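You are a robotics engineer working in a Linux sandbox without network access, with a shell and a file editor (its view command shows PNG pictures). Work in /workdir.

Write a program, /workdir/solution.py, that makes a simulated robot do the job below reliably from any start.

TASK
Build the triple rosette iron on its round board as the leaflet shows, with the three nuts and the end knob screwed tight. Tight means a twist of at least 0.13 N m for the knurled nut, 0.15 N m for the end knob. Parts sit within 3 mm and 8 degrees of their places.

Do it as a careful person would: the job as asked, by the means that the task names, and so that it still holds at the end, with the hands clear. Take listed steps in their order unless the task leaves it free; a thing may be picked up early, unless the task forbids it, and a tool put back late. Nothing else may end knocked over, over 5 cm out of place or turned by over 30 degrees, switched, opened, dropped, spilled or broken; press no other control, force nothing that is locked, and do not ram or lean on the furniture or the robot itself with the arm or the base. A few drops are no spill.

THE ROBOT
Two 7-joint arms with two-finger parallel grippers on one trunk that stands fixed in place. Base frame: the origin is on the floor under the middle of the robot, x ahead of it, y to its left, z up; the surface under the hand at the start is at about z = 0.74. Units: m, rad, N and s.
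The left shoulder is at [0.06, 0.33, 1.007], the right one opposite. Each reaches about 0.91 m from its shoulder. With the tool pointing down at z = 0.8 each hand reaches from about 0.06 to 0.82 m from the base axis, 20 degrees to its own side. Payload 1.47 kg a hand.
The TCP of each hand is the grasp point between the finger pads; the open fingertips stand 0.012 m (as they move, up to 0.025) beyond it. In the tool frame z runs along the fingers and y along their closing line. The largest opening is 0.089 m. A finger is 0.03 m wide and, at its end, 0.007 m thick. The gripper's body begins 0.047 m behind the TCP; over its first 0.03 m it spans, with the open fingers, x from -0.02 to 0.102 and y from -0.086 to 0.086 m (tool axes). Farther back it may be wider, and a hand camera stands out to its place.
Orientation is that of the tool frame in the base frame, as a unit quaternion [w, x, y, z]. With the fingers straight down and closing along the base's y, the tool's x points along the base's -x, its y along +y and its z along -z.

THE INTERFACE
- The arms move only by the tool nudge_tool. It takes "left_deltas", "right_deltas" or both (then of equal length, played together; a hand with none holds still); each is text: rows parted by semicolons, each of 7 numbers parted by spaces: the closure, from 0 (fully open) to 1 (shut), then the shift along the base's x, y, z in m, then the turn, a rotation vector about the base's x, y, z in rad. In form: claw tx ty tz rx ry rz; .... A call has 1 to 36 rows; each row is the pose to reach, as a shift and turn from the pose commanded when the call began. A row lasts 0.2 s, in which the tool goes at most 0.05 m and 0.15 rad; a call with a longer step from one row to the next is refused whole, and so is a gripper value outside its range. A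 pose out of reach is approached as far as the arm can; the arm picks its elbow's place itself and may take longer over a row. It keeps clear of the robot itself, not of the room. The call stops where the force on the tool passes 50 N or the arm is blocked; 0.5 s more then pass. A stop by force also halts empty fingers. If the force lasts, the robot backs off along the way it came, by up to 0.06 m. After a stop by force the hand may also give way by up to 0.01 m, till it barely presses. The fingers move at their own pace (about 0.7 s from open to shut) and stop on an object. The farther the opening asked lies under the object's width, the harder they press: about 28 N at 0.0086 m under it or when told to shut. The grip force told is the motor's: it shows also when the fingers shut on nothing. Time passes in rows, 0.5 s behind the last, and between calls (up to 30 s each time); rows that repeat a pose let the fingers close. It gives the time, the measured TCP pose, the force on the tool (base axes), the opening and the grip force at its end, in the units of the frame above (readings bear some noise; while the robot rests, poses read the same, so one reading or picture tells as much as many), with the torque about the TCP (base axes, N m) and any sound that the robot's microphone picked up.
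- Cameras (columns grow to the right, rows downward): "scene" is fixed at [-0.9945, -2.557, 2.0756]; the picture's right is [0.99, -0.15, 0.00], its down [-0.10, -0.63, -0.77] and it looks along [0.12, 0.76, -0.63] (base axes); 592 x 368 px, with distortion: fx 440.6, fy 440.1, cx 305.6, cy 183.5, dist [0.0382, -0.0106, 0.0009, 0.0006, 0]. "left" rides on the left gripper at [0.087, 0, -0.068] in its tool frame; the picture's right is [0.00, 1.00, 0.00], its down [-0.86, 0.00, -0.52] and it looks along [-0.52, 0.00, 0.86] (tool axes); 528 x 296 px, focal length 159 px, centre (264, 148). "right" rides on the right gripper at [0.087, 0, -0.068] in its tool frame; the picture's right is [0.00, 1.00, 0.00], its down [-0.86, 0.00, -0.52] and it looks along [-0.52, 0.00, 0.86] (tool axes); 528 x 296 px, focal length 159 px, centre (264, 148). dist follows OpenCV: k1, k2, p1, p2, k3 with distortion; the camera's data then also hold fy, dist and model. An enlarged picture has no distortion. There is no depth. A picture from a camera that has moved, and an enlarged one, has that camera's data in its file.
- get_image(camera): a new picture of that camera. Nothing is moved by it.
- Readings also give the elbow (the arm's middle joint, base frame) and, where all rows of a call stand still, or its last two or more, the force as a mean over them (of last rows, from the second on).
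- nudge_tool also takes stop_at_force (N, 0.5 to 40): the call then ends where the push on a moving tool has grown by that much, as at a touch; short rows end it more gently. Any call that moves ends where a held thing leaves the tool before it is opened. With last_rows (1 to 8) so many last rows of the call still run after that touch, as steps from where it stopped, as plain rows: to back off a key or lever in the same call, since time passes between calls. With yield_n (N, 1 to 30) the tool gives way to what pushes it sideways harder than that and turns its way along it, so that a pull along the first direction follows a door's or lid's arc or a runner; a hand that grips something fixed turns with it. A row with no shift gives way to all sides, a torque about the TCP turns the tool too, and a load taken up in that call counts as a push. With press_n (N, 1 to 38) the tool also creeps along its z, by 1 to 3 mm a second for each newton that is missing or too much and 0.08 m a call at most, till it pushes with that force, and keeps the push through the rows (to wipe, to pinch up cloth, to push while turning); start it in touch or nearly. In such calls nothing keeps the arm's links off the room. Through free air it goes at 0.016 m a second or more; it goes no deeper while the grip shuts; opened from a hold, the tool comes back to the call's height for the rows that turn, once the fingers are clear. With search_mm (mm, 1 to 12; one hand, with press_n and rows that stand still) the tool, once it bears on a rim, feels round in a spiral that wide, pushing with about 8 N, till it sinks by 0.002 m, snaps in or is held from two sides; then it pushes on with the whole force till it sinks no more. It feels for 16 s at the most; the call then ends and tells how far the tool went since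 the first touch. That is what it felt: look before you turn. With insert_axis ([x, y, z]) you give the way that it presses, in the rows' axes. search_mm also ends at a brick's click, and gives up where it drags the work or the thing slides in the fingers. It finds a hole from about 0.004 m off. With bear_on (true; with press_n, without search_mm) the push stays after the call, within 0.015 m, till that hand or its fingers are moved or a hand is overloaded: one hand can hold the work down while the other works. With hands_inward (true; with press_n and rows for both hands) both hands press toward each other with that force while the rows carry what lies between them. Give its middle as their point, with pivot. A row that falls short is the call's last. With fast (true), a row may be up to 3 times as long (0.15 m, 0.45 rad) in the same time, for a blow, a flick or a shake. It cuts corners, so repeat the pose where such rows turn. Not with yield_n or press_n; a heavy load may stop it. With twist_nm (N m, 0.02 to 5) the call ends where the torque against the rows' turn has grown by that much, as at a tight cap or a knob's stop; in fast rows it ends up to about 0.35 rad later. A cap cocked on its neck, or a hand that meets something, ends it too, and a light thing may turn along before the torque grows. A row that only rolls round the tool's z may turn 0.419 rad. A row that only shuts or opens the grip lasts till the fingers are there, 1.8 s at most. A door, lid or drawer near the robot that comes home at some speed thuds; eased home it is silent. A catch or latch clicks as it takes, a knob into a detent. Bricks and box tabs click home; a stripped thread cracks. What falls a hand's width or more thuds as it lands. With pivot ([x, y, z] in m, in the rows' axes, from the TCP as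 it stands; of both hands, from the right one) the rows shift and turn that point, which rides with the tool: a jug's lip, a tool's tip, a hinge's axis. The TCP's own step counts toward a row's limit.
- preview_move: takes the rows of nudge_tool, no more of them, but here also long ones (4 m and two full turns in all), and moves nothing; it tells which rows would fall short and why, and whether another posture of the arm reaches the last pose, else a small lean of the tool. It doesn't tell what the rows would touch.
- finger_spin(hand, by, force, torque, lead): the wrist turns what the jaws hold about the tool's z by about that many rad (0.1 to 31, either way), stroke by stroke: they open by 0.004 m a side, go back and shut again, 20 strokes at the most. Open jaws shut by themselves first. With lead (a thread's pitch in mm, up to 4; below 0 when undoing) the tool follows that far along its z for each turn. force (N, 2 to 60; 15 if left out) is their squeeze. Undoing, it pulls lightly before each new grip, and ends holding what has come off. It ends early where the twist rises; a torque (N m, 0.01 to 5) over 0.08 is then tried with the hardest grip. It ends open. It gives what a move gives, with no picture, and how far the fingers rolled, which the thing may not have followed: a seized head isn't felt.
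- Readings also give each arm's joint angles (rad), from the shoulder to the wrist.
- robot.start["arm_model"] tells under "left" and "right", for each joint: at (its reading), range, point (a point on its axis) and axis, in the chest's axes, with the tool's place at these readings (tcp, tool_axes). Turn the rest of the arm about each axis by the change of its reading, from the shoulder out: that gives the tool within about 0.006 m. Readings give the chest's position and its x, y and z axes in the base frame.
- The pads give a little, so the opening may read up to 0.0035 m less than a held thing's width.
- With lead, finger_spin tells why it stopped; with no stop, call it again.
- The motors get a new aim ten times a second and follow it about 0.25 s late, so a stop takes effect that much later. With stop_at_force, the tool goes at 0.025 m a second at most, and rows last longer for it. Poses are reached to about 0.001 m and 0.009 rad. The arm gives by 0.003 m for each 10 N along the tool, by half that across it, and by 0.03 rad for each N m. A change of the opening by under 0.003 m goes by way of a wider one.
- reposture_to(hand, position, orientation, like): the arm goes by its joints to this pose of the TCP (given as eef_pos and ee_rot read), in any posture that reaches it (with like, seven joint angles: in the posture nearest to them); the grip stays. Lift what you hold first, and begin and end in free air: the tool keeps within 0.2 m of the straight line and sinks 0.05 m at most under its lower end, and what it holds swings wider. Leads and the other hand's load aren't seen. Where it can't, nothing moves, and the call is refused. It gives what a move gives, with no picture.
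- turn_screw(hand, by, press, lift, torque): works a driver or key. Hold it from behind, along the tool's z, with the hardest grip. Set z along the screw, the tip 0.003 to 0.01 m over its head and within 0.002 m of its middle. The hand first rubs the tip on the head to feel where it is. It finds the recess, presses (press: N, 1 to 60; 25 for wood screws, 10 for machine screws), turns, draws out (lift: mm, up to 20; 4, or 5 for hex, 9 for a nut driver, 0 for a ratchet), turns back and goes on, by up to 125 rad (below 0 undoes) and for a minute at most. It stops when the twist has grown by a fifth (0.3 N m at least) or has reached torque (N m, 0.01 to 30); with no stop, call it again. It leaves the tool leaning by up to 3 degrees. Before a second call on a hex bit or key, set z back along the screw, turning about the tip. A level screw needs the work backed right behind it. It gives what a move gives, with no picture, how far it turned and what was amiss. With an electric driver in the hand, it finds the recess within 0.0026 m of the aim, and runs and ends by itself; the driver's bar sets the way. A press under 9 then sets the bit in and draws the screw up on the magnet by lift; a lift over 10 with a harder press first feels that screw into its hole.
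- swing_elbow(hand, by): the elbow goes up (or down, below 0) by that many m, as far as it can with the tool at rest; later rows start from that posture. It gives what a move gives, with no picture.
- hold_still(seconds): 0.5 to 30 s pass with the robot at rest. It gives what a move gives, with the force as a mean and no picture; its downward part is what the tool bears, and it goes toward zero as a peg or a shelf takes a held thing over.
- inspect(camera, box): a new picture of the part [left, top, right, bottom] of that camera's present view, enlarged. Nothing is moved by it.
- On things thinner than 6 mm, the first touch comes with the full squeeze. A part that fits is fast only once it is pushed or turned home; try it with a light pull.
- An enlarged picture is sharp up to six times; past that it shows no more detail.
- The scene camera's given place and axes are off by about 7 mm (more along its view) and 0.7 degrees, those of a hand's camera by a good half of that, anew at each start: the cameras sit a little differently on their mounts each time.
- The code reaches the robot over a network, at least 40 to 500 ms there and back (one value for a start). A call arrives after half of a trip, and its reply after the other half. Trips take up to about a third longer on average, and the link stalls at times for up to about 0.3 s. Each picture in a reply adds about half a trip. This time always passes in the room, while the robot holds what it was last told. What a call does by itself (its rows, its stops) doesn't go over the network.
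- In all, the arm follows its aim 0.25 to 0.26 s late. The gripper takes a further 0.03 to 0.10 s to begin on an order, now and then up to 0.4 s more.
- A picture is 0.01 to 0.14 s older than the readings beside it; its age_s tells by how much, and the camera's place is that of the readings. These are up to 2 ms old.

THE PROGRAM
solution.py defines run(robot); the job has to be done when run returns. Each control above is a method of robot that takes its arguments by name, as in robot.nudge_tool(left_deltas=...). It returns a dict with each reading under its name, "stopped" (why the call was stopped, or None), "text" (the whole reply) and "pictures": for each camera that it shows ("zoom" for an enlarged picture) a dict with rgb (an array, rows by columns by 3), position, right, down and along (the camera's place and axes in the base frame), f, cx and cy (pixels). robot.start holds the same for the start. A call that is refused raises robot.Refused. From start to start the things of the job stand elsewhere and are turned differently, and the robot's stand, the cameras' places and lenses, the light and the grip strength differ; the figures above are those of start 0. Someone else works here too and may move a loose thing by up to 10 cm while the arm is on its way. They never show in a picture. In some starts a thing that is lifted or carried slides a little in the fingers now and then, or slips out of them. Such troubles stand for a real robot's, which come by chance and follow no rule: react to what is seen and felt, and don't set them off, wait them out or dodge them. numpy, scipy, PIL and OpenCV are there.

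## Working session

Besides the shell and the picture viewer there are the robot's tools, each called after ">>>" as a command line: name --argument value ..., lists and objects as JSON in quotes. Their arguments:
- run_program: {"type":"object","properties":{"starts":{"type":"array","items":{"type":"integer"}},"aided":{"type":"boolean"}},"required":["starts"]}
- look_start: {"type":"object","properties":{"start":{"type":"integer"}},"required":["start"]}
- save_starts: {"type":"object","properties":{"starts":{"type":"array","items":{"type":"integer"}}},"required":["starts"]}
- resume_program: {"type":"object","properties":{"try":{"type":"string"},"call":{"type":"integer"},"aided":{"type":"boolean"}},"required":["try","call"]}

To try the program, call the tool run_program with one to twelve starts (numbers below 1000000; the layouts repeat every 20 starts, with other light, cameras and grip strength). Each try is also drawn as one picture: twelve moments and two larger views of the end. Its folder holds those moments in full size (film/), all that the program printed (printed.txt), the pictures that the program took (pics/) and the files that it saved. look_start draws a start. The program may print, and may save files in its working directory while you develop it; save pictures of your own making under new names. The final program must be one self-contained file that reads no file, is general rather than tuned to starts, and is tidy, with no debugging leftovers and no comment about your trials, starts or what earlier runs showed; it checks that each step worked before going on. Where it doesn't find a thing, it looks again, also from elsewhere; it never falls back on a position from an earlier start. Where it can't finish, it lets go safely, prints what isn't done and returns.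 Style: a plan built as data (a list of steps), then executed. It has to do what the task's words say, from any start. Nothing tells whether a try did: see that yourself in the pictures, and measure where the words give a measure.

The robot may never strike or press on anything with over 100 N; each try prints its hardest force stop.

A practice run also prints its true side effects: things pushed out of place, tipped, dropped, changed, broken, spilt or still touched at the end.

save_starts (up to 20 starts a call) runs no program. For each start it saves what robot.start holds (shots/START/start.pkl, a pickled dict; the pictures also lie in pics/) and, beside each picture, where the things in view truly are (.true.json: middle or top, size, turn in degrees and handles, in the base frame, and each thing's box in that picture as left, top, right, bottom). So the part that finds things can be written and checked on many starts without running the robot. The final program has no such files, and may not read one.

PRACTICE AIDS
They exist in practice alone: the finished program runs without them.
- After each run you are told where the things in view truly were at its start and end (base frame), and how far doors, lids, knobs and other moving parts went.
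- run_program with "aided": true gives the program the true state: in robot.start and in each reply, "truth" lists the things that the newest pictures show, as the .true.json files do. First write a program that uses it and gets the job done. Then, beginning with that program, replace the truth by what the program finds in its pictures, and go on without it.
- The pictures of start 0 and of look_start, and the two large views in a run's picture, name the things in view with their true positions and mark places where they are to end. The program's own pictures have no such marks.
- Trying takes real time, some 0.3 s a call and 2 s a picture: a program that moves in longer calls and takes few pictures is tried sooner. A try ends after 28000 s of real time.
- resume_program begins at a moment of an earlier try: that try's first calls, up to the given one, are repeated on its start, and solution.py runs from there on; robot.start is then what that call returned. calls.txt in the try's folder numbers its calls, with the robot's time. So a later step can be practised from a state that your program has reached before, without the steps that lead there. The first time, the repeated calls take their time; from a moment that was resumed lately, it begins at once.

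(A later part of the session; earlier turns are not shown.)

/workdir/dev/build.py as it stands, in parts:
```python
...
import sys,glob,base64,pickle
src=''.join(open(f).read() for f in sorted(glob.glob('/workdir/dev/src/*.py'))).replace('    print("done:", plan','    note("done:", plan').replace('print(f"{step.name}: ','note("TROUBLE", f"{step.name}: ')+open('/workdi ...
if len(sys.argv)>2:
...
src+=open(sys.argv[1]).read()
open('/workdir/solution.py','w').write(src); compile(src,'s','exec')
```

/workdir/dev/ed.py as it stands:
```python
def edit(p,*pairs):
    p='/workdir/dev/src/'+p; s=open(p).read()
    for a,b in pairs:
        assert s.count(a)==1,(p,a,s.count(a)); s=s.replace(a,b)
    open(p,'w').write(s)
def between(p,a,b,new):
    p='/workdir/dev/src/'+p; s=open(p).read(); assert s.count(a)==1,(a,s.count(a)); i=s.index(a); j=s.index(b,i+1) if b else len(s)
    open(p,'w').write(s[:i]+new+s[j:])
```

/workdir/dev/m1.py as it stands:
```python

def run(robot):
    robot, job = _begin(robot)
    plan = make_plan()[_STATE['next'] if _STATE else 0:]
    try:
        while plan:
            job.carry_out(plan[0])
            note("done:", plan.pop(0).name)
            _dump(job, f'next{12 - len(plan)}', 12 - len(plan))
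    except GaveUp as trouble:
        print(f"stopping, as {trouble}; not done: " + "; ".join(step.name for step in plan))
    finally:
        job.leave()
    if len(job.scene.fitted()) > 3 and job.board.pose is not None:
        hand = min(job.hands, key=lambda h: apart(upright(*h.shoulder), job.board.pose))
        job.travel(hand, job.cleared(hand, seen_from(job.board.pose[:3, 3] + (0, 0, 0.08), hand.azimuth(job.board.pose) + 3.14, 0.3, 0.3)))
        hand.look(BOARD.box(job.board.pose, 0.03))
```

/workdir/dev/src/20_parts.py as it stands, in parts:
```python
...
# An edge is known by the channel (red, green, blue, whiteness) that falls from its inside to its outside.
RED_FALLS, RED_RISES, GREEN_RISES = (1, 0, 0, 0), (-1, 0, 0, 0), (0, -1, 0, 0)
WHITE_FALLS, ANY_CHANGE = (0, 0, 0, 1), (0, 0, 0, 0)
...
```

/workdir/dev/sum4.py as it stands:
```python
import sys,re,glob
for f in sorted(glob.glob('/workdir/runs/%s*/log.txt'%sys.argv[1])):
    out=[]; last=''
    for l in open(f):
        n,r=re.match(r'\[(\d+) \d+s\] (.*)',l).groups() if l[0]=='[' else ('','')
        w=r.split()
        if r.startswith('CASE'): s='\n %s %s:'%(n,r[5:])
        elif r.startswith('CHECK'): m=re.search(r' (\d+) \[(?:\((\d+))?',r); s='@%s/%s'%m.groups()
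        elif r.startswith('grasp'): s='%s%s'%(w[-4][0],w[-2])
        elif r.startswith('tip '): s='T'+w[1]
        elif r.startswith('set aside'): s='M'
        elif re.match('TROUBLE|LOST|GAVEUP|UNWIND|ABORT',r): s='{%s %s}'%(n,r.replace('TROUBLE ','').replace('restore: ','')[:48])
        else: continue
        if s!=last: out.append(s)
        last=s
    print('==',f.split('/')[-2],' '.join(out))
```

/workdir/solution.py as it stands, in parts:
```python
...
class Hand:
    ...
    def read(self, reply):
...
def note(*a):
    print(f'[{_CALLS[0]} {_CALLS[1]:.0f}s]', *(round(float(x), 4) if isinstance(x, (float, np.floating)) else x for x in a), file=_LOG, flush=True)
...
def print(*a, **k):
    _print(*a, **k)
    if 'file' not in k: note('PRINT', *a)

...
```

```bash
cd /workdir/dev; cat a0.txt | tail -2; cat > final.py <<'E'
"""src without the dev notes -> solution.py"""
import glob,re
src=''.join(open(f).read() for f in sorted(glob.glob('/workdir/dev/src/*.py')))
src=''.join(l for l in src.splitlines(True) if not re.match(r'\s*note\(',l))
assert 'note(' not in src and '_truth' not in src and '.index' not in src
src=re.sub(r'\n+(# -{20,})',r'\n\n\n\1',src)
open('/workdir/solution.py','w').write(src); compile(src,'s','exec')
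print(len(src.splitlines()),'lines; longest',max(map(len,src.splitlines())))
E
python final.py; python -m pyflakes ../solution.py 2>&1 | head; python - <<'E'
import ast,re
src=open('/workdir/solution.py').read(); t=ast.parse(src)
names=set()
for n in ast.walk(t):
    if isinstance(n,(ast.FunctionDef,ast.ClassDef)): names.add(n.name)
    if isinstance(n,ast.Name) and isinstance(n.ctx,ast.Store): names.add(n.id)
    if isinstance(n,ast.Attribute) and isinstance(n.ctx,ast.Store): names.add(n.attr)
print([n for n in names if len(re.findall(r'\b%s\b'%n,src))<2])
E
awk 'length>125{print FILENAME": "FNR": "length}' ../solution.py; cp -r src src_bak5
```

```text
9 0 nut 1.57 [0.722 0.084] room 0.000 dboard 0.145  FAIL no hand can take the fallen nut cpu 0
9 3 wooden grip 1.57 [ 0.668 -0.084] room -0.009 dboard 0.132  FAIL no hand can take the fallen wooden grip cpu 0
1610 lines; longest 130
python3.13: No module named pyflakes
['__post_init__', 'RED_FALLS', 'run']
../solution.py: 455: 130
../solution.py: 512: 126
../solution.py: 576: 128
../solution.py: 613: 130
../solution.py: 769: 129
../solution.py: 1024: 126
../solution.py: 1102: 127
../solution.py: 1234: 129
../solution.py: 1298: 126
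```

```bash
cd /workdir/dev; python - <<'E'
from ed import *
edit('20_parts.py',("RED_FALLS, RED_RISES, GREEN_RISES = (1, 0, 0, 0), (-1, 0, 0, 0), (0, -1, 0, 0)","RED_RISES, GREEN_RISES = (-1, 0, 0, 0), (0, -1, 0, 0)"))
E
python build.py m1.py; pkill -f w2.py
```

```text
(no output)
```

>>> run_program --starts '[200,201,202,203,204,205,207,208,211,217]'

```text
start 200: the program ran to its end; ended at 362 s after 183 calls; force stops 0; side effects: none; picture: runs/031_start200/film.png
truly, at the start (base frame, m): rosette board middle [0.582, 0.015, 0.754], turned -92.0 degrees; heart batter mould middle [0.614, 0.228, 0.759], turned 84.0 degrees; flower batter mould middle [0.561, 0.31, 0.759], turned -113.0 degrees; clover batter mould middle [0.491, 0.181, 0.759], turned 151.0 degrees; three-armed stem middle [0.62, -0.174, 0.812], turned -102.0 degrees; heat guard middle [0.625, -0.334, 0.747], turned 54.0 degrees; wooden grip middle [0.409, -0.039, 0.78], turned 14.0 degrees; knurled nut middle [0.599, 0.151, 0.747], turned 21.0 degrees; knurled nut middle [0.411, 0.037, 0.747], turned 20.0 degrees; knurled nut middle [0.483, -0.294, 0.747], turned 3.0 degrees; end knob middle [0.433, -0.241, 0.75], turned -153.0 degrees; piston rod middle [0.555, -0.408, 0.798], turned 90.0 degrees; pump spring middle [0.635, -0.41, 0.762], turned 90.0 degrees; thumb nut middle [0.53, 0.505, 0.75], turned 90.0 degrees
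truly, at the end (base frame, m): rosette board middle [0.582, 0.015, 0.754], turned -92.0 degrees; heart batter mould middle [0.634, 0.013, 0.78], turned -91.0 degrees; flower batter mould middle [0.558, 0.062, 0.78], turned -152.0 degrees; clover batter mould middle [0.468, 0.16, 0.755], turned -89.0 degrees; three-armed stem middle [0.62, -0.174, 0.812], turned -102.0 degrees; heat guard middle [0.625, -0.334, 0.747], turned 54.0 degrees; wooden grip middle [0.409, -0.039, 0.78], turned 14.0 degrees; knurled nut middle [0.599, 0.151, 0.747], turned 21.0 degrees; knurled nut middle [0.411, 0.037, 0.747], turned 20.0 degrees; knurled nut middle [0.483, -0.294, 0.747], turned 3.0 degrees; end knob middle [0.433, -0.241, 0.75], turned -153.0 degrees; guide bush middle [0.42, -0.59, 0.751], turned 90.0 degrees; wheel spacer middle [0.475, 0.57, 0.745], turned 134.0 degrees; thumb nut middle [0.53, 0.505, 0.75], turned 90.0 degrees; wheel spacer middle [0.475, 0.63, 0.745], turned 123.0 degrees; pump lid middle [0.535, -0.53, 0.751], turned -90.0 degrees
stopping, as the clover mould is nowhere to be found; not done: set the clover mould in its outline; set the stem over the three studs; screw a nut tight on the heart mould's stud; screw a nut tight on the flower mould's stud; screw a nut tight on the clover mould's stud; slide the heat guard down the rod; slide the wooden grip down the rod; screw the end knob tight on the rod

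start 201: the program ran to its end; ended at 1387 s after 500 calls; force stops 0; side effects: none; picture: runs/031_start201/film.png
truly, at the start (base frame, m): rosette board middle [0.615, -0.171, 0.754], turned 37.0 degrees; heart batter mould middle [0.707, 0.019, 0.759], turned -91.0 degrees; flower batter mould middle [0.479, 0.071, 0.759], turned 172.0 degrees; clover batter mould middle [0.685, 0.15, 0.759], turned 71.0 degrees; three-armed stem middle [0.754, -0.45, 0.812], turned 100.0 degrees; heat guard middle [0.513, -0.392, 0.747], turned -178.0 degrees; wooden grip middle [0.442, -0.34, 0.78], turned 100.0 degrees; knurled nut middle [0.566, 0.131, 0.747], turned -21.0 degrees; knurled nut middle [0.44, -0.138, 0.747], turned 62.0 degrees; knurled nut middle [0.654, -0.436, 0.747], turned 84.0 degrees; end knob middle [0.606, -0.401, 0.75], turned 10.0 degrees; piston rod middle [0.605, -0.558, 0.798], turned 90.0 degrees; pump spring middle [0.685, -0.56, 0.762], turned 90.0 degrees; pump lid middle [0.585, -0.68, 0.751], turned -90.0 degrees; guide bush middle [0.47, -0.74, 0.751], turned 90.0 degrees; pump body middle [0.695, -0.68, 0.806], turned -90.0 degrees
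truly, at the end (base frame, m): rosette board middle [0.615, -0.17, 0.754], turned 36.0 degrees; heart batter mould middle [0.586, -0.13, 0.78], turned 34.0 degrees; flower batter mould middle [0.594, -0.22, 0.78], turned 157.0 degrees; clover batter mould middle [0.67, -0.165, 0.78], turned 35.0 degrees; three-armed stem middle [0.611, -0.182, 0.857], turned 157.0 degrees; heat guard middle [0.616, -0.171, 0.834], turned 158.0 degrees; wooden grip middle [0.616, -0.171, 0.881], turned 121.0 degrees; knurled nut middle [0.67, -0.165, 0.796], turned 80.0 degrees; knurled nut middle [0.584, -0.127, 0.796], turned 5.0 degrees; knurled nut middle [0.594, -0.22, 0.796], turned 132.0 degrees; end knob middle [0.616, -0.171, 0.931], turned 62.0 degrees; rosette iron leaflet middle [0.944, -0.139, 0.873], turned -83.0 degrees; wheel spacer middle [0.525, 0.48, 0.745], turned 123.0 degrees; wheel spacer middle [0.525, 0.54, 0.745], turned 112.0 degrees; wheel spacer middle [0.525, 0.42, 0.745], turned 134.0 degrees

start 202: the program ran to its end; ended at 1304 s after 495 calls; force stops 0; side effects: none; picture: runs/031_start202/film.png
truly, at the start (base frame, m): rosette board middle [0.541, -0.019, 0.754], turned -84.0 degrees; heart batter mould middle [0.339, 0.149, 0.759], turned -79.0 degrees; flower batter mould middle [0.448, 0.144, 0.759], turned -43.0 degrees; clover batter mould middle [0.461, 0.268, 0.759], turned -24.0 degrees; three-armed stem middle [0.593, -0.217, 0.812], turned -78.0 degrees; heat guard middle [0.362, -0.192, 0.747], turned -81.0 degrees; wooden grip middle [0.584, -0.385, 0.78], turned -134.0 degrees; knurled nut middle [0.278, -0.076, 0.747], turned 79.0 degrees; knurled nut middle [0.382, -0.041, 0.747], turned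 96.0 degrees; knurled nut middle [0.477, -0.164, 0.747], turned -37.0 degrees; end knob middle [0.408, -0.391, 0.75], turned 178.0 degrees; piston rod middle [0.455, -0.458, 0.798], turned 90.0 degrees; pump spring middle [0.535, -0.46, 0.762], turned 90.0 degrees; rosette iron leaflet middle [0.783, -0.097, 0.873], turned -90.0 degrees; pump lid middle [0.435, -0.58, 0.751], turned -90.0 degrees; pump body middle [0.545, -0.58, 0.806], turned -90.0 degrees
truly, at the end (base frame, m): rosette board middle [0.541, -0.019, 0.754], turned -85.0 degrees; heart batter mould middle [0.591, -0.014, 0.78], turned -86.0 degrees; flower batter mould middle [0.51, 0.026, 0.78], turned -25.0 degrees; clover batter mould middle [0.518, -0.066, 0.78], turned -86.0 degrees; three-armed stem middle [0.553, -0.017, 0.857], turned -85.0 degrees; heat guard middle [0.541, -0.018, 0.834], turned -47.0 degrees; wooden grip middle [0.541, -0.018, 0.881], turned -109.0 degrees; knurled nut middle [0.595, -0.014, 0.796], turned -9.0 degrees; knurled nut middle [0.51, 0.026, 0.796], turned 97.0 degrees; knurled nut middle [0.518, -0.066, 0.796], turned -41.0 degrees; end knob middle [0.541, -0.018, 0.931], turned -25.0 degrees; rosette iron leaflet middle [0.783, -0.097, 0.873], turned -90.0 degrees; docker frame middle [0.5, 0.624, 0.842], turned -90.0 degrees; wheel spacer middle [0.375, 0.52, 0.745], turned 134.0 degrees; wheel spacer middle [0.375, 0.58, 0.745], turned 123.0 degrees; thumb nut middle [0.43, 0.455, 0.75], turned 90.0 degrees

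start 203: the program ran to its end; ended at 1486 s after 636 calls; force stops 0; side effects: none; picture: runs/031_start203/film.png
truly, at the start (base frame, m): rosette board middle [0.604, -0.023, 0.754], turned 103.0 degrees; heart batter mould middle [0.509, 0.234, 0.759], turned -109.0 degrees; flower batter mould middle [0.619, 0.248, 0.759], turned 115.0 degrees; clover batter mould middle [0.782, 0.182, 0.759], turned -69.0 degrees; three-armed stem middle [0.53, -0.351, 0.812], turned -90.0 degrees; heat guard middle [0.413, -0.055, 0.747], turned -50.0 degrees; wooden grip middle [0.508, -0.23, 0.78], turned 82.0 degrees; knurled nut middle [0.429, 0.206, 0.747], turned -18.0 degrees; knurled nut middle [0.427, 0.097, 0.747], turned 12.0 degrees; knurled nut middle [0.597, -0.255, 0.747], turned -70.0 degrees; end knob middle [0.699, -0.233, 0.75], turned -57.0 degrees; piston rod middle [0.555, -0.458, 0.798], turned 90.0 degrees; pump spring middle [0.635, -0.46, 0.762], turned 90.0 degrees; rosette iron leaflet middle [0.849, -0.113, 0.873], turned -92.0 degrees; pump body middle [0.645, -0.58, 0.806], turned -90.0 degrees; pump lid middle [0.535, -0.58, 0.751], turned -90.0 degrees
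truly, at the end (base frame, m): rosette board middle [0.605, -0.022, 0.754], turned 103.0 degrees; heart batter mould middle [0.556, -0.034, 0.78], turned 101.0 degrees; flower batter mould middle [0.641, -0.062, 0.78], turned 101.0 degrees; clover batter mould middle [0.621, 0.028, 0.78], turned -75.0 degrees; three-armed stem middle [0.608, -0.012, 0.857], turned -17.0 degrees; heat guard middle [0.605, -0.023, 0.834], turned -55.0 degrees; wooden grip middle [0.605, -0.023, 0.881], turned 84.0 degrees; knurled nut middle [0.621, 0.028, 0.796], turned -79.0 degrees; knurled nut middle [0.641, -0.062, 0.796], turned 58.0 degrees; knurled nut middle [0.552, -0.035, 0.796], turned -47.0 degrees; end knob middle [0.604, -0.023, 0.931], turned -147.0 degrees; rosette iron leaflet middle [0.849, -0.113, 0.873], turned -92.0 degrees; wheel spacer middle [0.475, 0.52, 0.745], turned 134.0 degrees; wheel spacer middle [0.475, 0.58, 0.745], turned 123.0 degrees; docker frame middle [0.6, 0.624, 0.842], turned -90.0 degrees; thumb nut middle [0.53, 0.455, 0.75], turned 90.0 degrees

start 204: the program ran to its end; ended at 1430 s after 547 calls; force stops 0; side effects: none; picture: runs/031_start204/film.png
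truly, at the start (base frame, m): rosette board middle [0.545, 0.104, 0.754], turned -97.0 degrees; heart batter mould middle [0.7, 0.344, 0.759], turned -38.0 degrees; flower batter mould middle [0.435, 0.32, 0.759], turned 28.0 degrees; clover batter mould middle [0.56, 0.307, 0.759], turned 104.0 degrees; three-armed stem middle [0.623, -0.091, 0.812], turned 24.0 degrees; heat guard middle [0.414, -0.35, 0.747], turned -25.0 degrees; wooden grip middle [0.392, -0.038, 0.78], turned -107.0 degrees; knurled nut middle [0.336, 0.054, 0.747], turned -107.0 degrees; knurled nut middle [0.363, 0.132, 0.747], turned 119.0 degrees; knurled nut middle [0.452, -0.065, 0.747], turned 51.0 degrees; end knob middle [0.481, -0.29, 0.75], turned -166.0 degrees; piston rod middle [0.505, -0.358, 0.798], turned 90.0 degrees; pump spring middle [0.585, -0.36, 0.762], turned 90.0 degrees; pump lid middle [0.485, -0.48, 0.751], turned -90.0 degrees; pump body middle [0.595, -0.48, 0.806], turned -90.0 degrees; rosette iron leaflet middle [0.832, -0.002, 0.873], turned -88.0 degrees
truly, at the end (base frame, m): rosette board middle [0.545, 0.105, 0.754], turned -97.0 degrees; heart batter mould middle [0.598, 0.098, 0.78], turned -97.0 degrees; flower batter mould middle [0.526, 0.156, 0.78], turned 21.0 degrees; clover batter mould middle [0.514, 0.063, 0.78], turned 84.0 degrees; three-armed stem middle [0.542, 0.116, 0.857], turned 23.0 degrees; heat guard middle [0.547, 0.105, 0.834], turned 56.0 degrees; wooden grip middle [0.547, 0.104, 0.881], turned -73.0 degrees; knurled nut middle [0.514, 0.063, 0.796], turned -152.0 degrees; knurled nut middle [0.526, 0.156, 0.796], turned 103.0 degrees; knurled nut middle [0.601, 0.098, 0.796], turned -62.0 degrees; end knob middle [0.546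, 0.105, 0.931], turned 171.0 degrees; rosette iron leaflet middle [0.832, -0.002, 0.873], turned -88.0 degrees; guide bush middle [0.37, -0.54, 0.751], turned 90.0 degrees; pump lid middle [0.485, -0.48, 0.751], turned -90.0 degrees; piston rod middle [0.505, -0.358, 0.798], turned 90.0 degrees

start 205: the program ran to its end; ended at 1337 s after 529 calls; force stops 0; side effects: none; picture: runs/031_start205/film.png
truly, at the start (base frame, m): rosette board middle [0.59, -0.107, 0.754], turned -91.0 degrees; heart batter mould middle [0.337, 0.005, 0.759], turned 6.0 degrees; flower batter mould middle [0.38, 0.12, 0.759], turned -126.0 degrees; clover batter mould middle [0.502, 0.085, 0.759], turned -108.0 degrees; three-armed stem middle [0.508, -0.333, 0.812], turned 95.0 degrees; heat guard middle [0.633, -0.318, 0.747], turned -1.0 degrees; wooden grip middle [0.393, -0.347, 0.78], turned -109.0 degrees; knurled nut middle [0.342, -0.059, 0.747], turned 127.0 degrees; knurled nut middle [0.459, -0.201, 0.747], turned 62.0 degrees; knurled nut middle [0.405, -0.109, 0.747], turned -12.0 degrees; end knob middle [0.399, -0.293, 0.75], turned 26.0 degrees; piston rod middle [0.505, -0.508, 0.798], turned 90.0 degrees; pump spring middle [0.585, -0.51, 0.762], turned 90.0 degrees; pump lid middle [0.485, -0.63, 0.751], turned -90.0 degrees; pump body middle [0.595, -0.63, 0.806], turned -90.0 degrees; rosette iron leaflet middle [0.842, -0.106, 0.873], turned -101.0 degrees
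truly, at the end (base frame, m): rosette board middle [0.59, -0.107, 0.754], turned -91.0 degrees; heart batter mould middle [0.642, -0.109, 0.78], turned -88.0 degrees; flower batter mould middle [0.565, -0.061, 0.78], turned -150.0 degrees; clover batter mould middle [0.562, -0.153, 0.78], turned -91.0 degrees; three-armed stem middle [0.584, -0.118, 0.857], turned 149.0 degrees; heat guard middle [0.591, -0.107, 0.834], turned -78.0 degrees; wooden grip middle [0.591, -0.108, 0.881], turned -110.0 degrees; knurled nut middle [0.565, -0.061, 0.796], turned 148.0 degrees; knurled nut middle [0.645, -0.109, 0.796], turned -163.0 degrees; knurled nut middle [0.562, -0.153, 0.796], turned -11.0 degrees; end knob middle [0.59, -0.108, 0.931], turned 58.0 degrees; rosette iron leaflet middle [0.842, -0.106, 0.873], turned -101.0 degrees; docker frame middle [0.55, 0.574, 0.842], turned -90.0 degrees; wheel spacer middle [0.425, 0.47, 0.745], turned 134.0 degrees; wheel spacer middle [0.425, 0.53, 0.745], turned 123.0 degrees; wheel spacer middle [0.425, 0.59, 0.745], turned 112.0 degrees

start 207: the program ran to its end; ended at 1481 s after 572 calls; force stops 0; side effects: none; picture: runs/031_start207/film.png
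truly, at the start (base frame, m): rosette board middle [0.454, -0.071, 0.754], turned 69.0 degrees; heart batter mould middle [0.625, 0.168, 0.759], turned -108.0 degrees; flower batter mould middle [0.513, 0.128, 0.759], turned 65.0 degrees; clover batter mould middle [0.332, 0.18, 0.759], turned -159.0 degrees; three-armed stem middle [0.477, -0.343, 0.812], turned 125.0 degrees; heat guard middle [0.311, -0.25, 0.747], turned -148.0 degrees; wooden grip middle [0.318, -0.415, 0.78], turned 170.0 degrees; knurled nut middle [0.269, 0.0, 0.747], turned -16.0 degrees; knurled nut middle [0.295, -0.081, 0.747], turned 74.0 degrees; knurled nut middle [0.263, -0.125, 0.747], turned 93.0 degrees; end knob middle [0.322, -0.332, 0.75], turned 104.0 degrees; piston rod middle [0.405, -0.508, 0.798], turned 90.0 degrees; pump spring middle [0.485, -0.51, 0.762], turned 90.0 degrees; rosette iron leaflet middle [0.749, -0.143, 0.873], turned -87.0 degrees; pump body middle [0.495, -0.63, 0.806], turned -90.0 degrees; pump lid middle [0.385, -0.63, 0.751], turned -90.0 degrees
truly, at the end (base frame, m): rosette board middle [0.455, -0.071, 0.754], turned 69.0 degrees; heart batter mould middle [0.408, -0.054, 0.78], turned 65.0 degrees; flower batter mould middle [0.463, -0.125, 0.78], turned 12.0 degrees; clover batter mould middle [0.497, -0.039, 0.78], turned 161.0 degrees; three-armed stem middle [0.456, -0.084, 0.857], turned -172.0 degrees; heat guard middle [0.455, -0.072, 0.834], turned -36.0 degrees; wooden grip middle [0.455, -0.072, 0.881], turned -143.0 degrees; knurled nut middle [0.405, -0.052, 0.796], turned 39.0 degrees; knurled nut middle [0.463, -0.125, 0.796], turned 98.0 degrees; knurled nut middle [0.497, -0.039, 0.796], turned 41.0 degrees; end knob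 middle [0.455, -0.072, 0.931], turned 128.0 degrees; docker frame middle [0.45, 0.574, 0.842], turned -90.0 degrees; rosette iron leaflet middle [0.749, -0.143, 0.873], turned -87.0 degrees; wheel spacer middle [0.325, 0.47, 0.745], turned 134.0 degrees; thumb nut middle [0.38, 0.405, 0.75], turned 90.0 degrees; end bush middle [0.45, 0.405, 0.745], turned 101.0 degrees

start 208: the program ran to its end; ended at 1397 s after 537 calls; force stops 0; side effects: none; picture: runs/031_start208/film.png
truly, at the start (base frame, m): rosette board middle [0.603, -0.104, 0.754], turned -87.0 degrees; heart batter mould middle [0.444, 0.133, 0.759], turned 132.0 degrees; flower batter mould middle [0.588, 0.205, 0.759], turned 18.0 degrees; clover batter mould middle [0.717, 0.068, 0.759], turned 111.0 degrees; three-armed stem middle [0.678, -0.29, 0.812], turned -90.0 degrees; heat guard middle [0.389, -0.122, 0.747], turned 150.0 degrees; wooden grip middle [0.494, -0.307, 0.78], turned -118.0 degrees; knurled nut middle [0.654, 0.152, 0.747], turned -135.0 degrees; knurled nut middle [0.486, 0.046, 0.747], turned -65.0 degrees; knurled nut middle [0.443, -0.336, 0.747], turned 31.0 degrees; end knob middle [0.456, -0.386, 0.75], turned -108.0 degrees; piston rod middle [0.555, -0.508, 0.798], turned 90.0 degrees; pump spring middle [0.635, -0.51, 0.762], turned 90.0 degrees; pump lid middle [0.535, -0.63, 0.751], turned -90.0 degrees; pump body middle [0.645, -0.63, 0.806], turned -90.0 degrees; thumb nut middle [0.53, 0.405, 0.75], turned 90.0 degrees
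truly, at the end (base frame, m): rosette board middle [0.603, -0.104, 0.754], turned -88.0 degrees; heart batter mould middle [0.654, -0.1, 0.78], turned -85.0 degrees; flower batter mould middle [0.573, -0.059, 0.78], turned -23.0 degrees; clover batter mould middle [0.579, -0.152, 0.78], turned 95.0 degrees; three-armed stem middle [0.615, -0.103, 0.857], turned -86.0 degrees; heat guard middle [0.604, -0.104, 0.834], turned 50.0 degrees; wooden grip middle [0.603, -0.104, 0.881], turned -114.0 degrees; knurled nut middle [0.573, -0.059, 0.796], turned -144.0 degrees; knurled nut middle [0.657, -0.1, 0.796], turned 104.0 degrees; knurled nut middle [0.579, -0.152, 0.796], turned 66.0 degrees; end knob middle [0.603, -0.104, 0.931], turned -60.0 degrees; rosette iron leaflet middle [0.897, -0.006, 0.873], turned -94.0 degrees; wheel spacer middle [0.475, 0.47, 0.745], turned 134.0 degrees; wheel spacer middle [0.475, 0.53, 0.745], turned 123.0 degrees; docker frame middle [0.6, 0.574, 0.842], turned -90.0 degrees; wheel spacer middle [0.475, 0.59, 0.745], turned 112.0 degrees

start 211: the program ran to its end; ended at 279 s after 160 calls; force stops 0; side effects: none; picture: runs/031_start211/film.png
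truly, at the start (base frame, m): rosette board middle [0.496, -0.022, 0.754], turned -80.0 degrees; heart batter mould middle [0.289, 0.092, 0.759], turned -167.0 degrees; flower batter mould middle [0.676, 0.273, 0.759], turned -76.0 degrees; clover batter mould middle [0.389, 0.21, 0.759], turned -99.0 degrees; three-armed stem middle [0.502, -0.237, 0.812], turned -92.0 degrees; heat guard middle [0.382, -0.288, 0.747], turned 157.0 degrees; wooden grip middle [0.361, -0.186, 0.78], turned -164.0 degrees; knurled nut middle [0.571, 0.241, 0.747], turned -27.0 degrees; knurled nut middle [0.331, -0.118, 0.747], turned 55.0 degrees; knurled nut middle [0.347, -0.359, 0.747], turned -30.0 degrees; end knob middle [0.559, -0.41, 0.75], turned -154.0 degrees; piston rod middle [0.455, -0.458, 0.798], turned 90.0 degrees; pump spring middle [0.535, -0.46, 0.762], turned 90.0 degrees; pump lid middle [0.435, -0.58, 0.751], turned -90.0 degrees; pump body middle [0.545, -0.58, 0.806], turned -90.0 degrees; rosette iron leaflet middle [0.777, -0.039, 0.873], turned -103.0 degrees
truly, at the end (base frame, m): rosette board middle [0.496, -0.022, 0.754], turned -80.0 degrees; heart batter mould middle [0.548, -0.013, 0.78], turned -80.0 degrees; flower batter mould middle [0.462, 0.02, 0.78], turned -80.0 degrees; clover batter mould middle [0.48, -0.075, 0.788], turned -143.0 degrees; three-armed stem middle [0.502, -0.237, 0.812], turned -92.0 degrees; heat guard middle [0.382, -0.288, 0.747], turned 157.0 degrees; wooden grip middle [0.361, -0.186, 0.78], turned -164.0 degrees; knurled nut middle [0.571, 0.241, 0.747], turned -27.0 degrees; knurled nut middle [0.331, -0.118, 0.747], turned 55.0 degrees; knurled nut middle [0.347, -0.359, 0.747], turned -30.0 degrees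; end knob middle [0.559, -0.41, 0.75], turned -154.0 degrees; docker frame middle [0.5, 0.624, 0.842], turned -90.0 degrees; wheel spacer middle [0.375, 0.52, 0.745], turned 134.0 degrees; piston rod middle [0.455, -0.458, 0.798], turned 90.0 degrees; wheel spacer middle [0.375, 0.58, 0.745], turned 123.0 degrees; thumb nut middle [0.43, 0.455, 0.75], turned 90.0 degrees
stopping, as the clover mould is nowhere to be found; not done: set the clover mould in its outline; set the stem over the three studs; screw a nut tight on the heart mould's stud; screw a nut tight on the flower mould's stud; screw a nut tight on the clover mould's stud; slide the heat guard down the rod; slide the wooden grip down the rod; screw the end knob tight on the rod

start 217: the program ran to its end; ended at 1342 s after 537 calls; force stops 0; side effects: none; picture: runs/031_start217/film.png
truly, at the start (base frame, m): rosette board middle [0.545, -0.074, 0.754], turned -79.0 degrees; heart batter mould middle [0.548, 0.104, 0.759], turned -84.0 degrees; flower batter mould middle [0.492, 0.206, 0.759], turned -87.0 degrees; clover batter mould middle [0.644, 0.188, 0.759], turned 99.0 degrees; three-armed stem middle [0.637, -0.316, 0.812], turned -102.0 degrees; heat guard middle [0.461, -0.26, 0.747], turned -112.0 degrees; wooden grip middle [0.417, -0.334, 0.78], turned 64.0 degrees; knurled nut middle [0.372, 0.068, 0.747], turned 97.0 degrees; knurled nut middle [0.336, -0.081, 0.747], turned 34.0 degrees; knurled nut middle [0.33, -0.316, 0.747], turned 2.0 degrees; end knob middle [0.581, -0.446, 0.75], turned -34.0 degrees; piston rod middle [0.505, -0.508, 0.798], turned 90.0 degrees; pump spring middle [0.585, -0.51, 0.762], turned 90.0 degrees; thumb nut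 middle [0.48, 0.405, 0.75], turned 90.0 degrees; pump lid middle [0.485, -0.63, 0.751], turned -90.0 degrees; end bush middle [0.55, 0.405, 0.745], turned 101.0 degrees
truly, at the end (base frame, m): rosette board middle [0.546, -0.074, 0.754], turned -79.0 degrees; heart batter mould middle [0.597, -0.065, 0.78], turned -81.0 degrees; flower batter mould middle [0.512, -0.034, 0.78], turned -139.0 degrees; clover batter mould middle [0.529, -0.126, 0.78], turned 101.0 degrees; three-armed stem middle [0.558, -0.073, 0.857], turned -79.0 degrees; heat guard middle [0.547, -0.075, 0.834], turned -86.0 degrees; wooden grip middle [0.547, -0.075, 0.881], turned 95.0 degrees; knurled nut middle [0.512, -0.034, 0.796], turned 36.0 degrees; knurled nut middle [0.6, -0.065, 0.796], turned -49.0 degrees; knurled nut middle [0.529, -0.126, 0.796], turned 99.0 degrees; end knob middle [0.547, -0.075, 0.931], turned -112.0 degrees; rosette iron leaflet middle [0.847, -0.172, 0.873], turned -100.0 degrees; docker frame middle [0.55, 0.574, 0.842], turned -90.0 degrees; wheel spacer middle [0.425, 0.47, 0.745], turned 134.0 degrees; wheel spacer middle [0.425, 0.53, 0.745], turned 123.0 degrees; thumb nut middle [0.48, 0.405, 0.75], turned 90.0 degrees
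```

```bash
cd /workdir; ls; ls runs | tail -15; wc -l dev/src/*.py
```

```text
dev
pics
runs
shots
solution.py
start0
030_start154
030_start160
030_start163
030_start166
030_start171
031_start200
031_start201
031_start202
031_start203
031_start204
031_start205
031_start207
031_start208
031_start211
031_start217
  102 dev/src/10_head.py
  161 dev/src/20_parts.py
   86 dev/src/30_view.py
  200 dev/src/35_track.py
  146 dev/src/40_scene.py
  231 dev/src/50_hand.py
   55 dev/src/55_strokes.py
  212 dev/src/60_bench.py
  430 dev/src/70_job.py
 1623 total
```

```bash
cd /workdir; ls runs/031_start200 runs/031_start211; grep -nE "TROUBLE|LOST|found again|UNWIND|GAVEUP" runs/031_start*/log.txt | cut -c1-220
```

```text
runs/031_start200:
calls.txt
film
film.png
log.txt
pics
printed.txt
solution.py
start_small.pkl
state_0025_next1.pkl
state_0050_next2.pkl
state_0070_next3.pkl
state_0096_next4.pkl
texts.txt
views.pkl

runs/031_start211:
calls.txt
film
film.png
log.txt
pics
printed.txt
solution.py
start_small.pkl
state_0025_next1.pkl
state_0050_next2.pkl
state_0070_next3.pkl
state_0092_next4.pkl
texts.txt
views.pkl
runs/031_start200/log.txt:43:[110 222s] LOST clover mould [0.5348 0.0398 0.8205] 0.0 stopped in row 13 (left hand): the held thing left the tool; the commanded pose is now the measured one
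runs/031_start200/log.txt:44:[110 222s] TROUBLE set the clover mould in its outline: the clover mould is not where it was
runs/031_start203/log.txt:1:[23 32s] TROUBLE find the parts: the right hand falls short
runs/031_start203/log.txt:2:[25 35s] UNWIND right [-3.061, -0.902, 1.562, 1.129, 1.126, 2.154, -2.642]
runs/031_start203/log.txt:271:[530 1194s] TROUBLE slide the heat guard down the rod: the heat guard is not where it was
runs/031_start203/log.txt:272:[542 1220s] found again 152 heat guard 0.0 [ 0.4359 -0.1257  0.7403] 0.0
runs/031_start205/log.txt:113:[246 535s] LOST nut [ 0.443  -0.0588  0.8199] 0.0135 stopped in row 11 (left hand): the held thing left the tool; the commanded pose is now the measured one
runs/031_start205/log.txt:114:[246 535s] TROUBLE screw a nut tight on the flower mould's stud: the nut is not where it was
runs/031_start205/log.txt:115:[258 562s] found again 74 nut 0.0 [ 0.3867 -0.0587  0.7401] -0.0
runs/031_start207/log.txt:259:[508 1252s] TROUBLE screw the end knob tight on the rod: the left hand falls short
runs/031_start207/log.txt:261:[508 1252s] UNWIND left [-1.342, -2.016, 0.674, 2.124, 1.299, 2.506, 1.222]
runs/031_start208/log.txt:21:[62 129s] TROUBLE set the heart mould in its outline: the right hand cannot work at the heart mould's place
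runs/031_start211/log.txt:43:[104 186s] LOST clover mould [ 0.4797 -0.0727  0.794 ] 0.0002 stopped in row 11 (left hand): the held thing left the tool; the commanded pose is now the measured one
runs/031_start211/log.txt:44:[104 186s] TROUBLE set the clover mould in its outline: the clover mould is not where it was
runs/031_start217/log.txt:62:[146 250s] TROUBLE screw a nut tight on the heart mould's stud: the nut is not where it was
runs/031_start217/log.txt:63:[157 270s] found again 52 nut 0.0 [0.3523 0.1485 0.7404] 0.0
```

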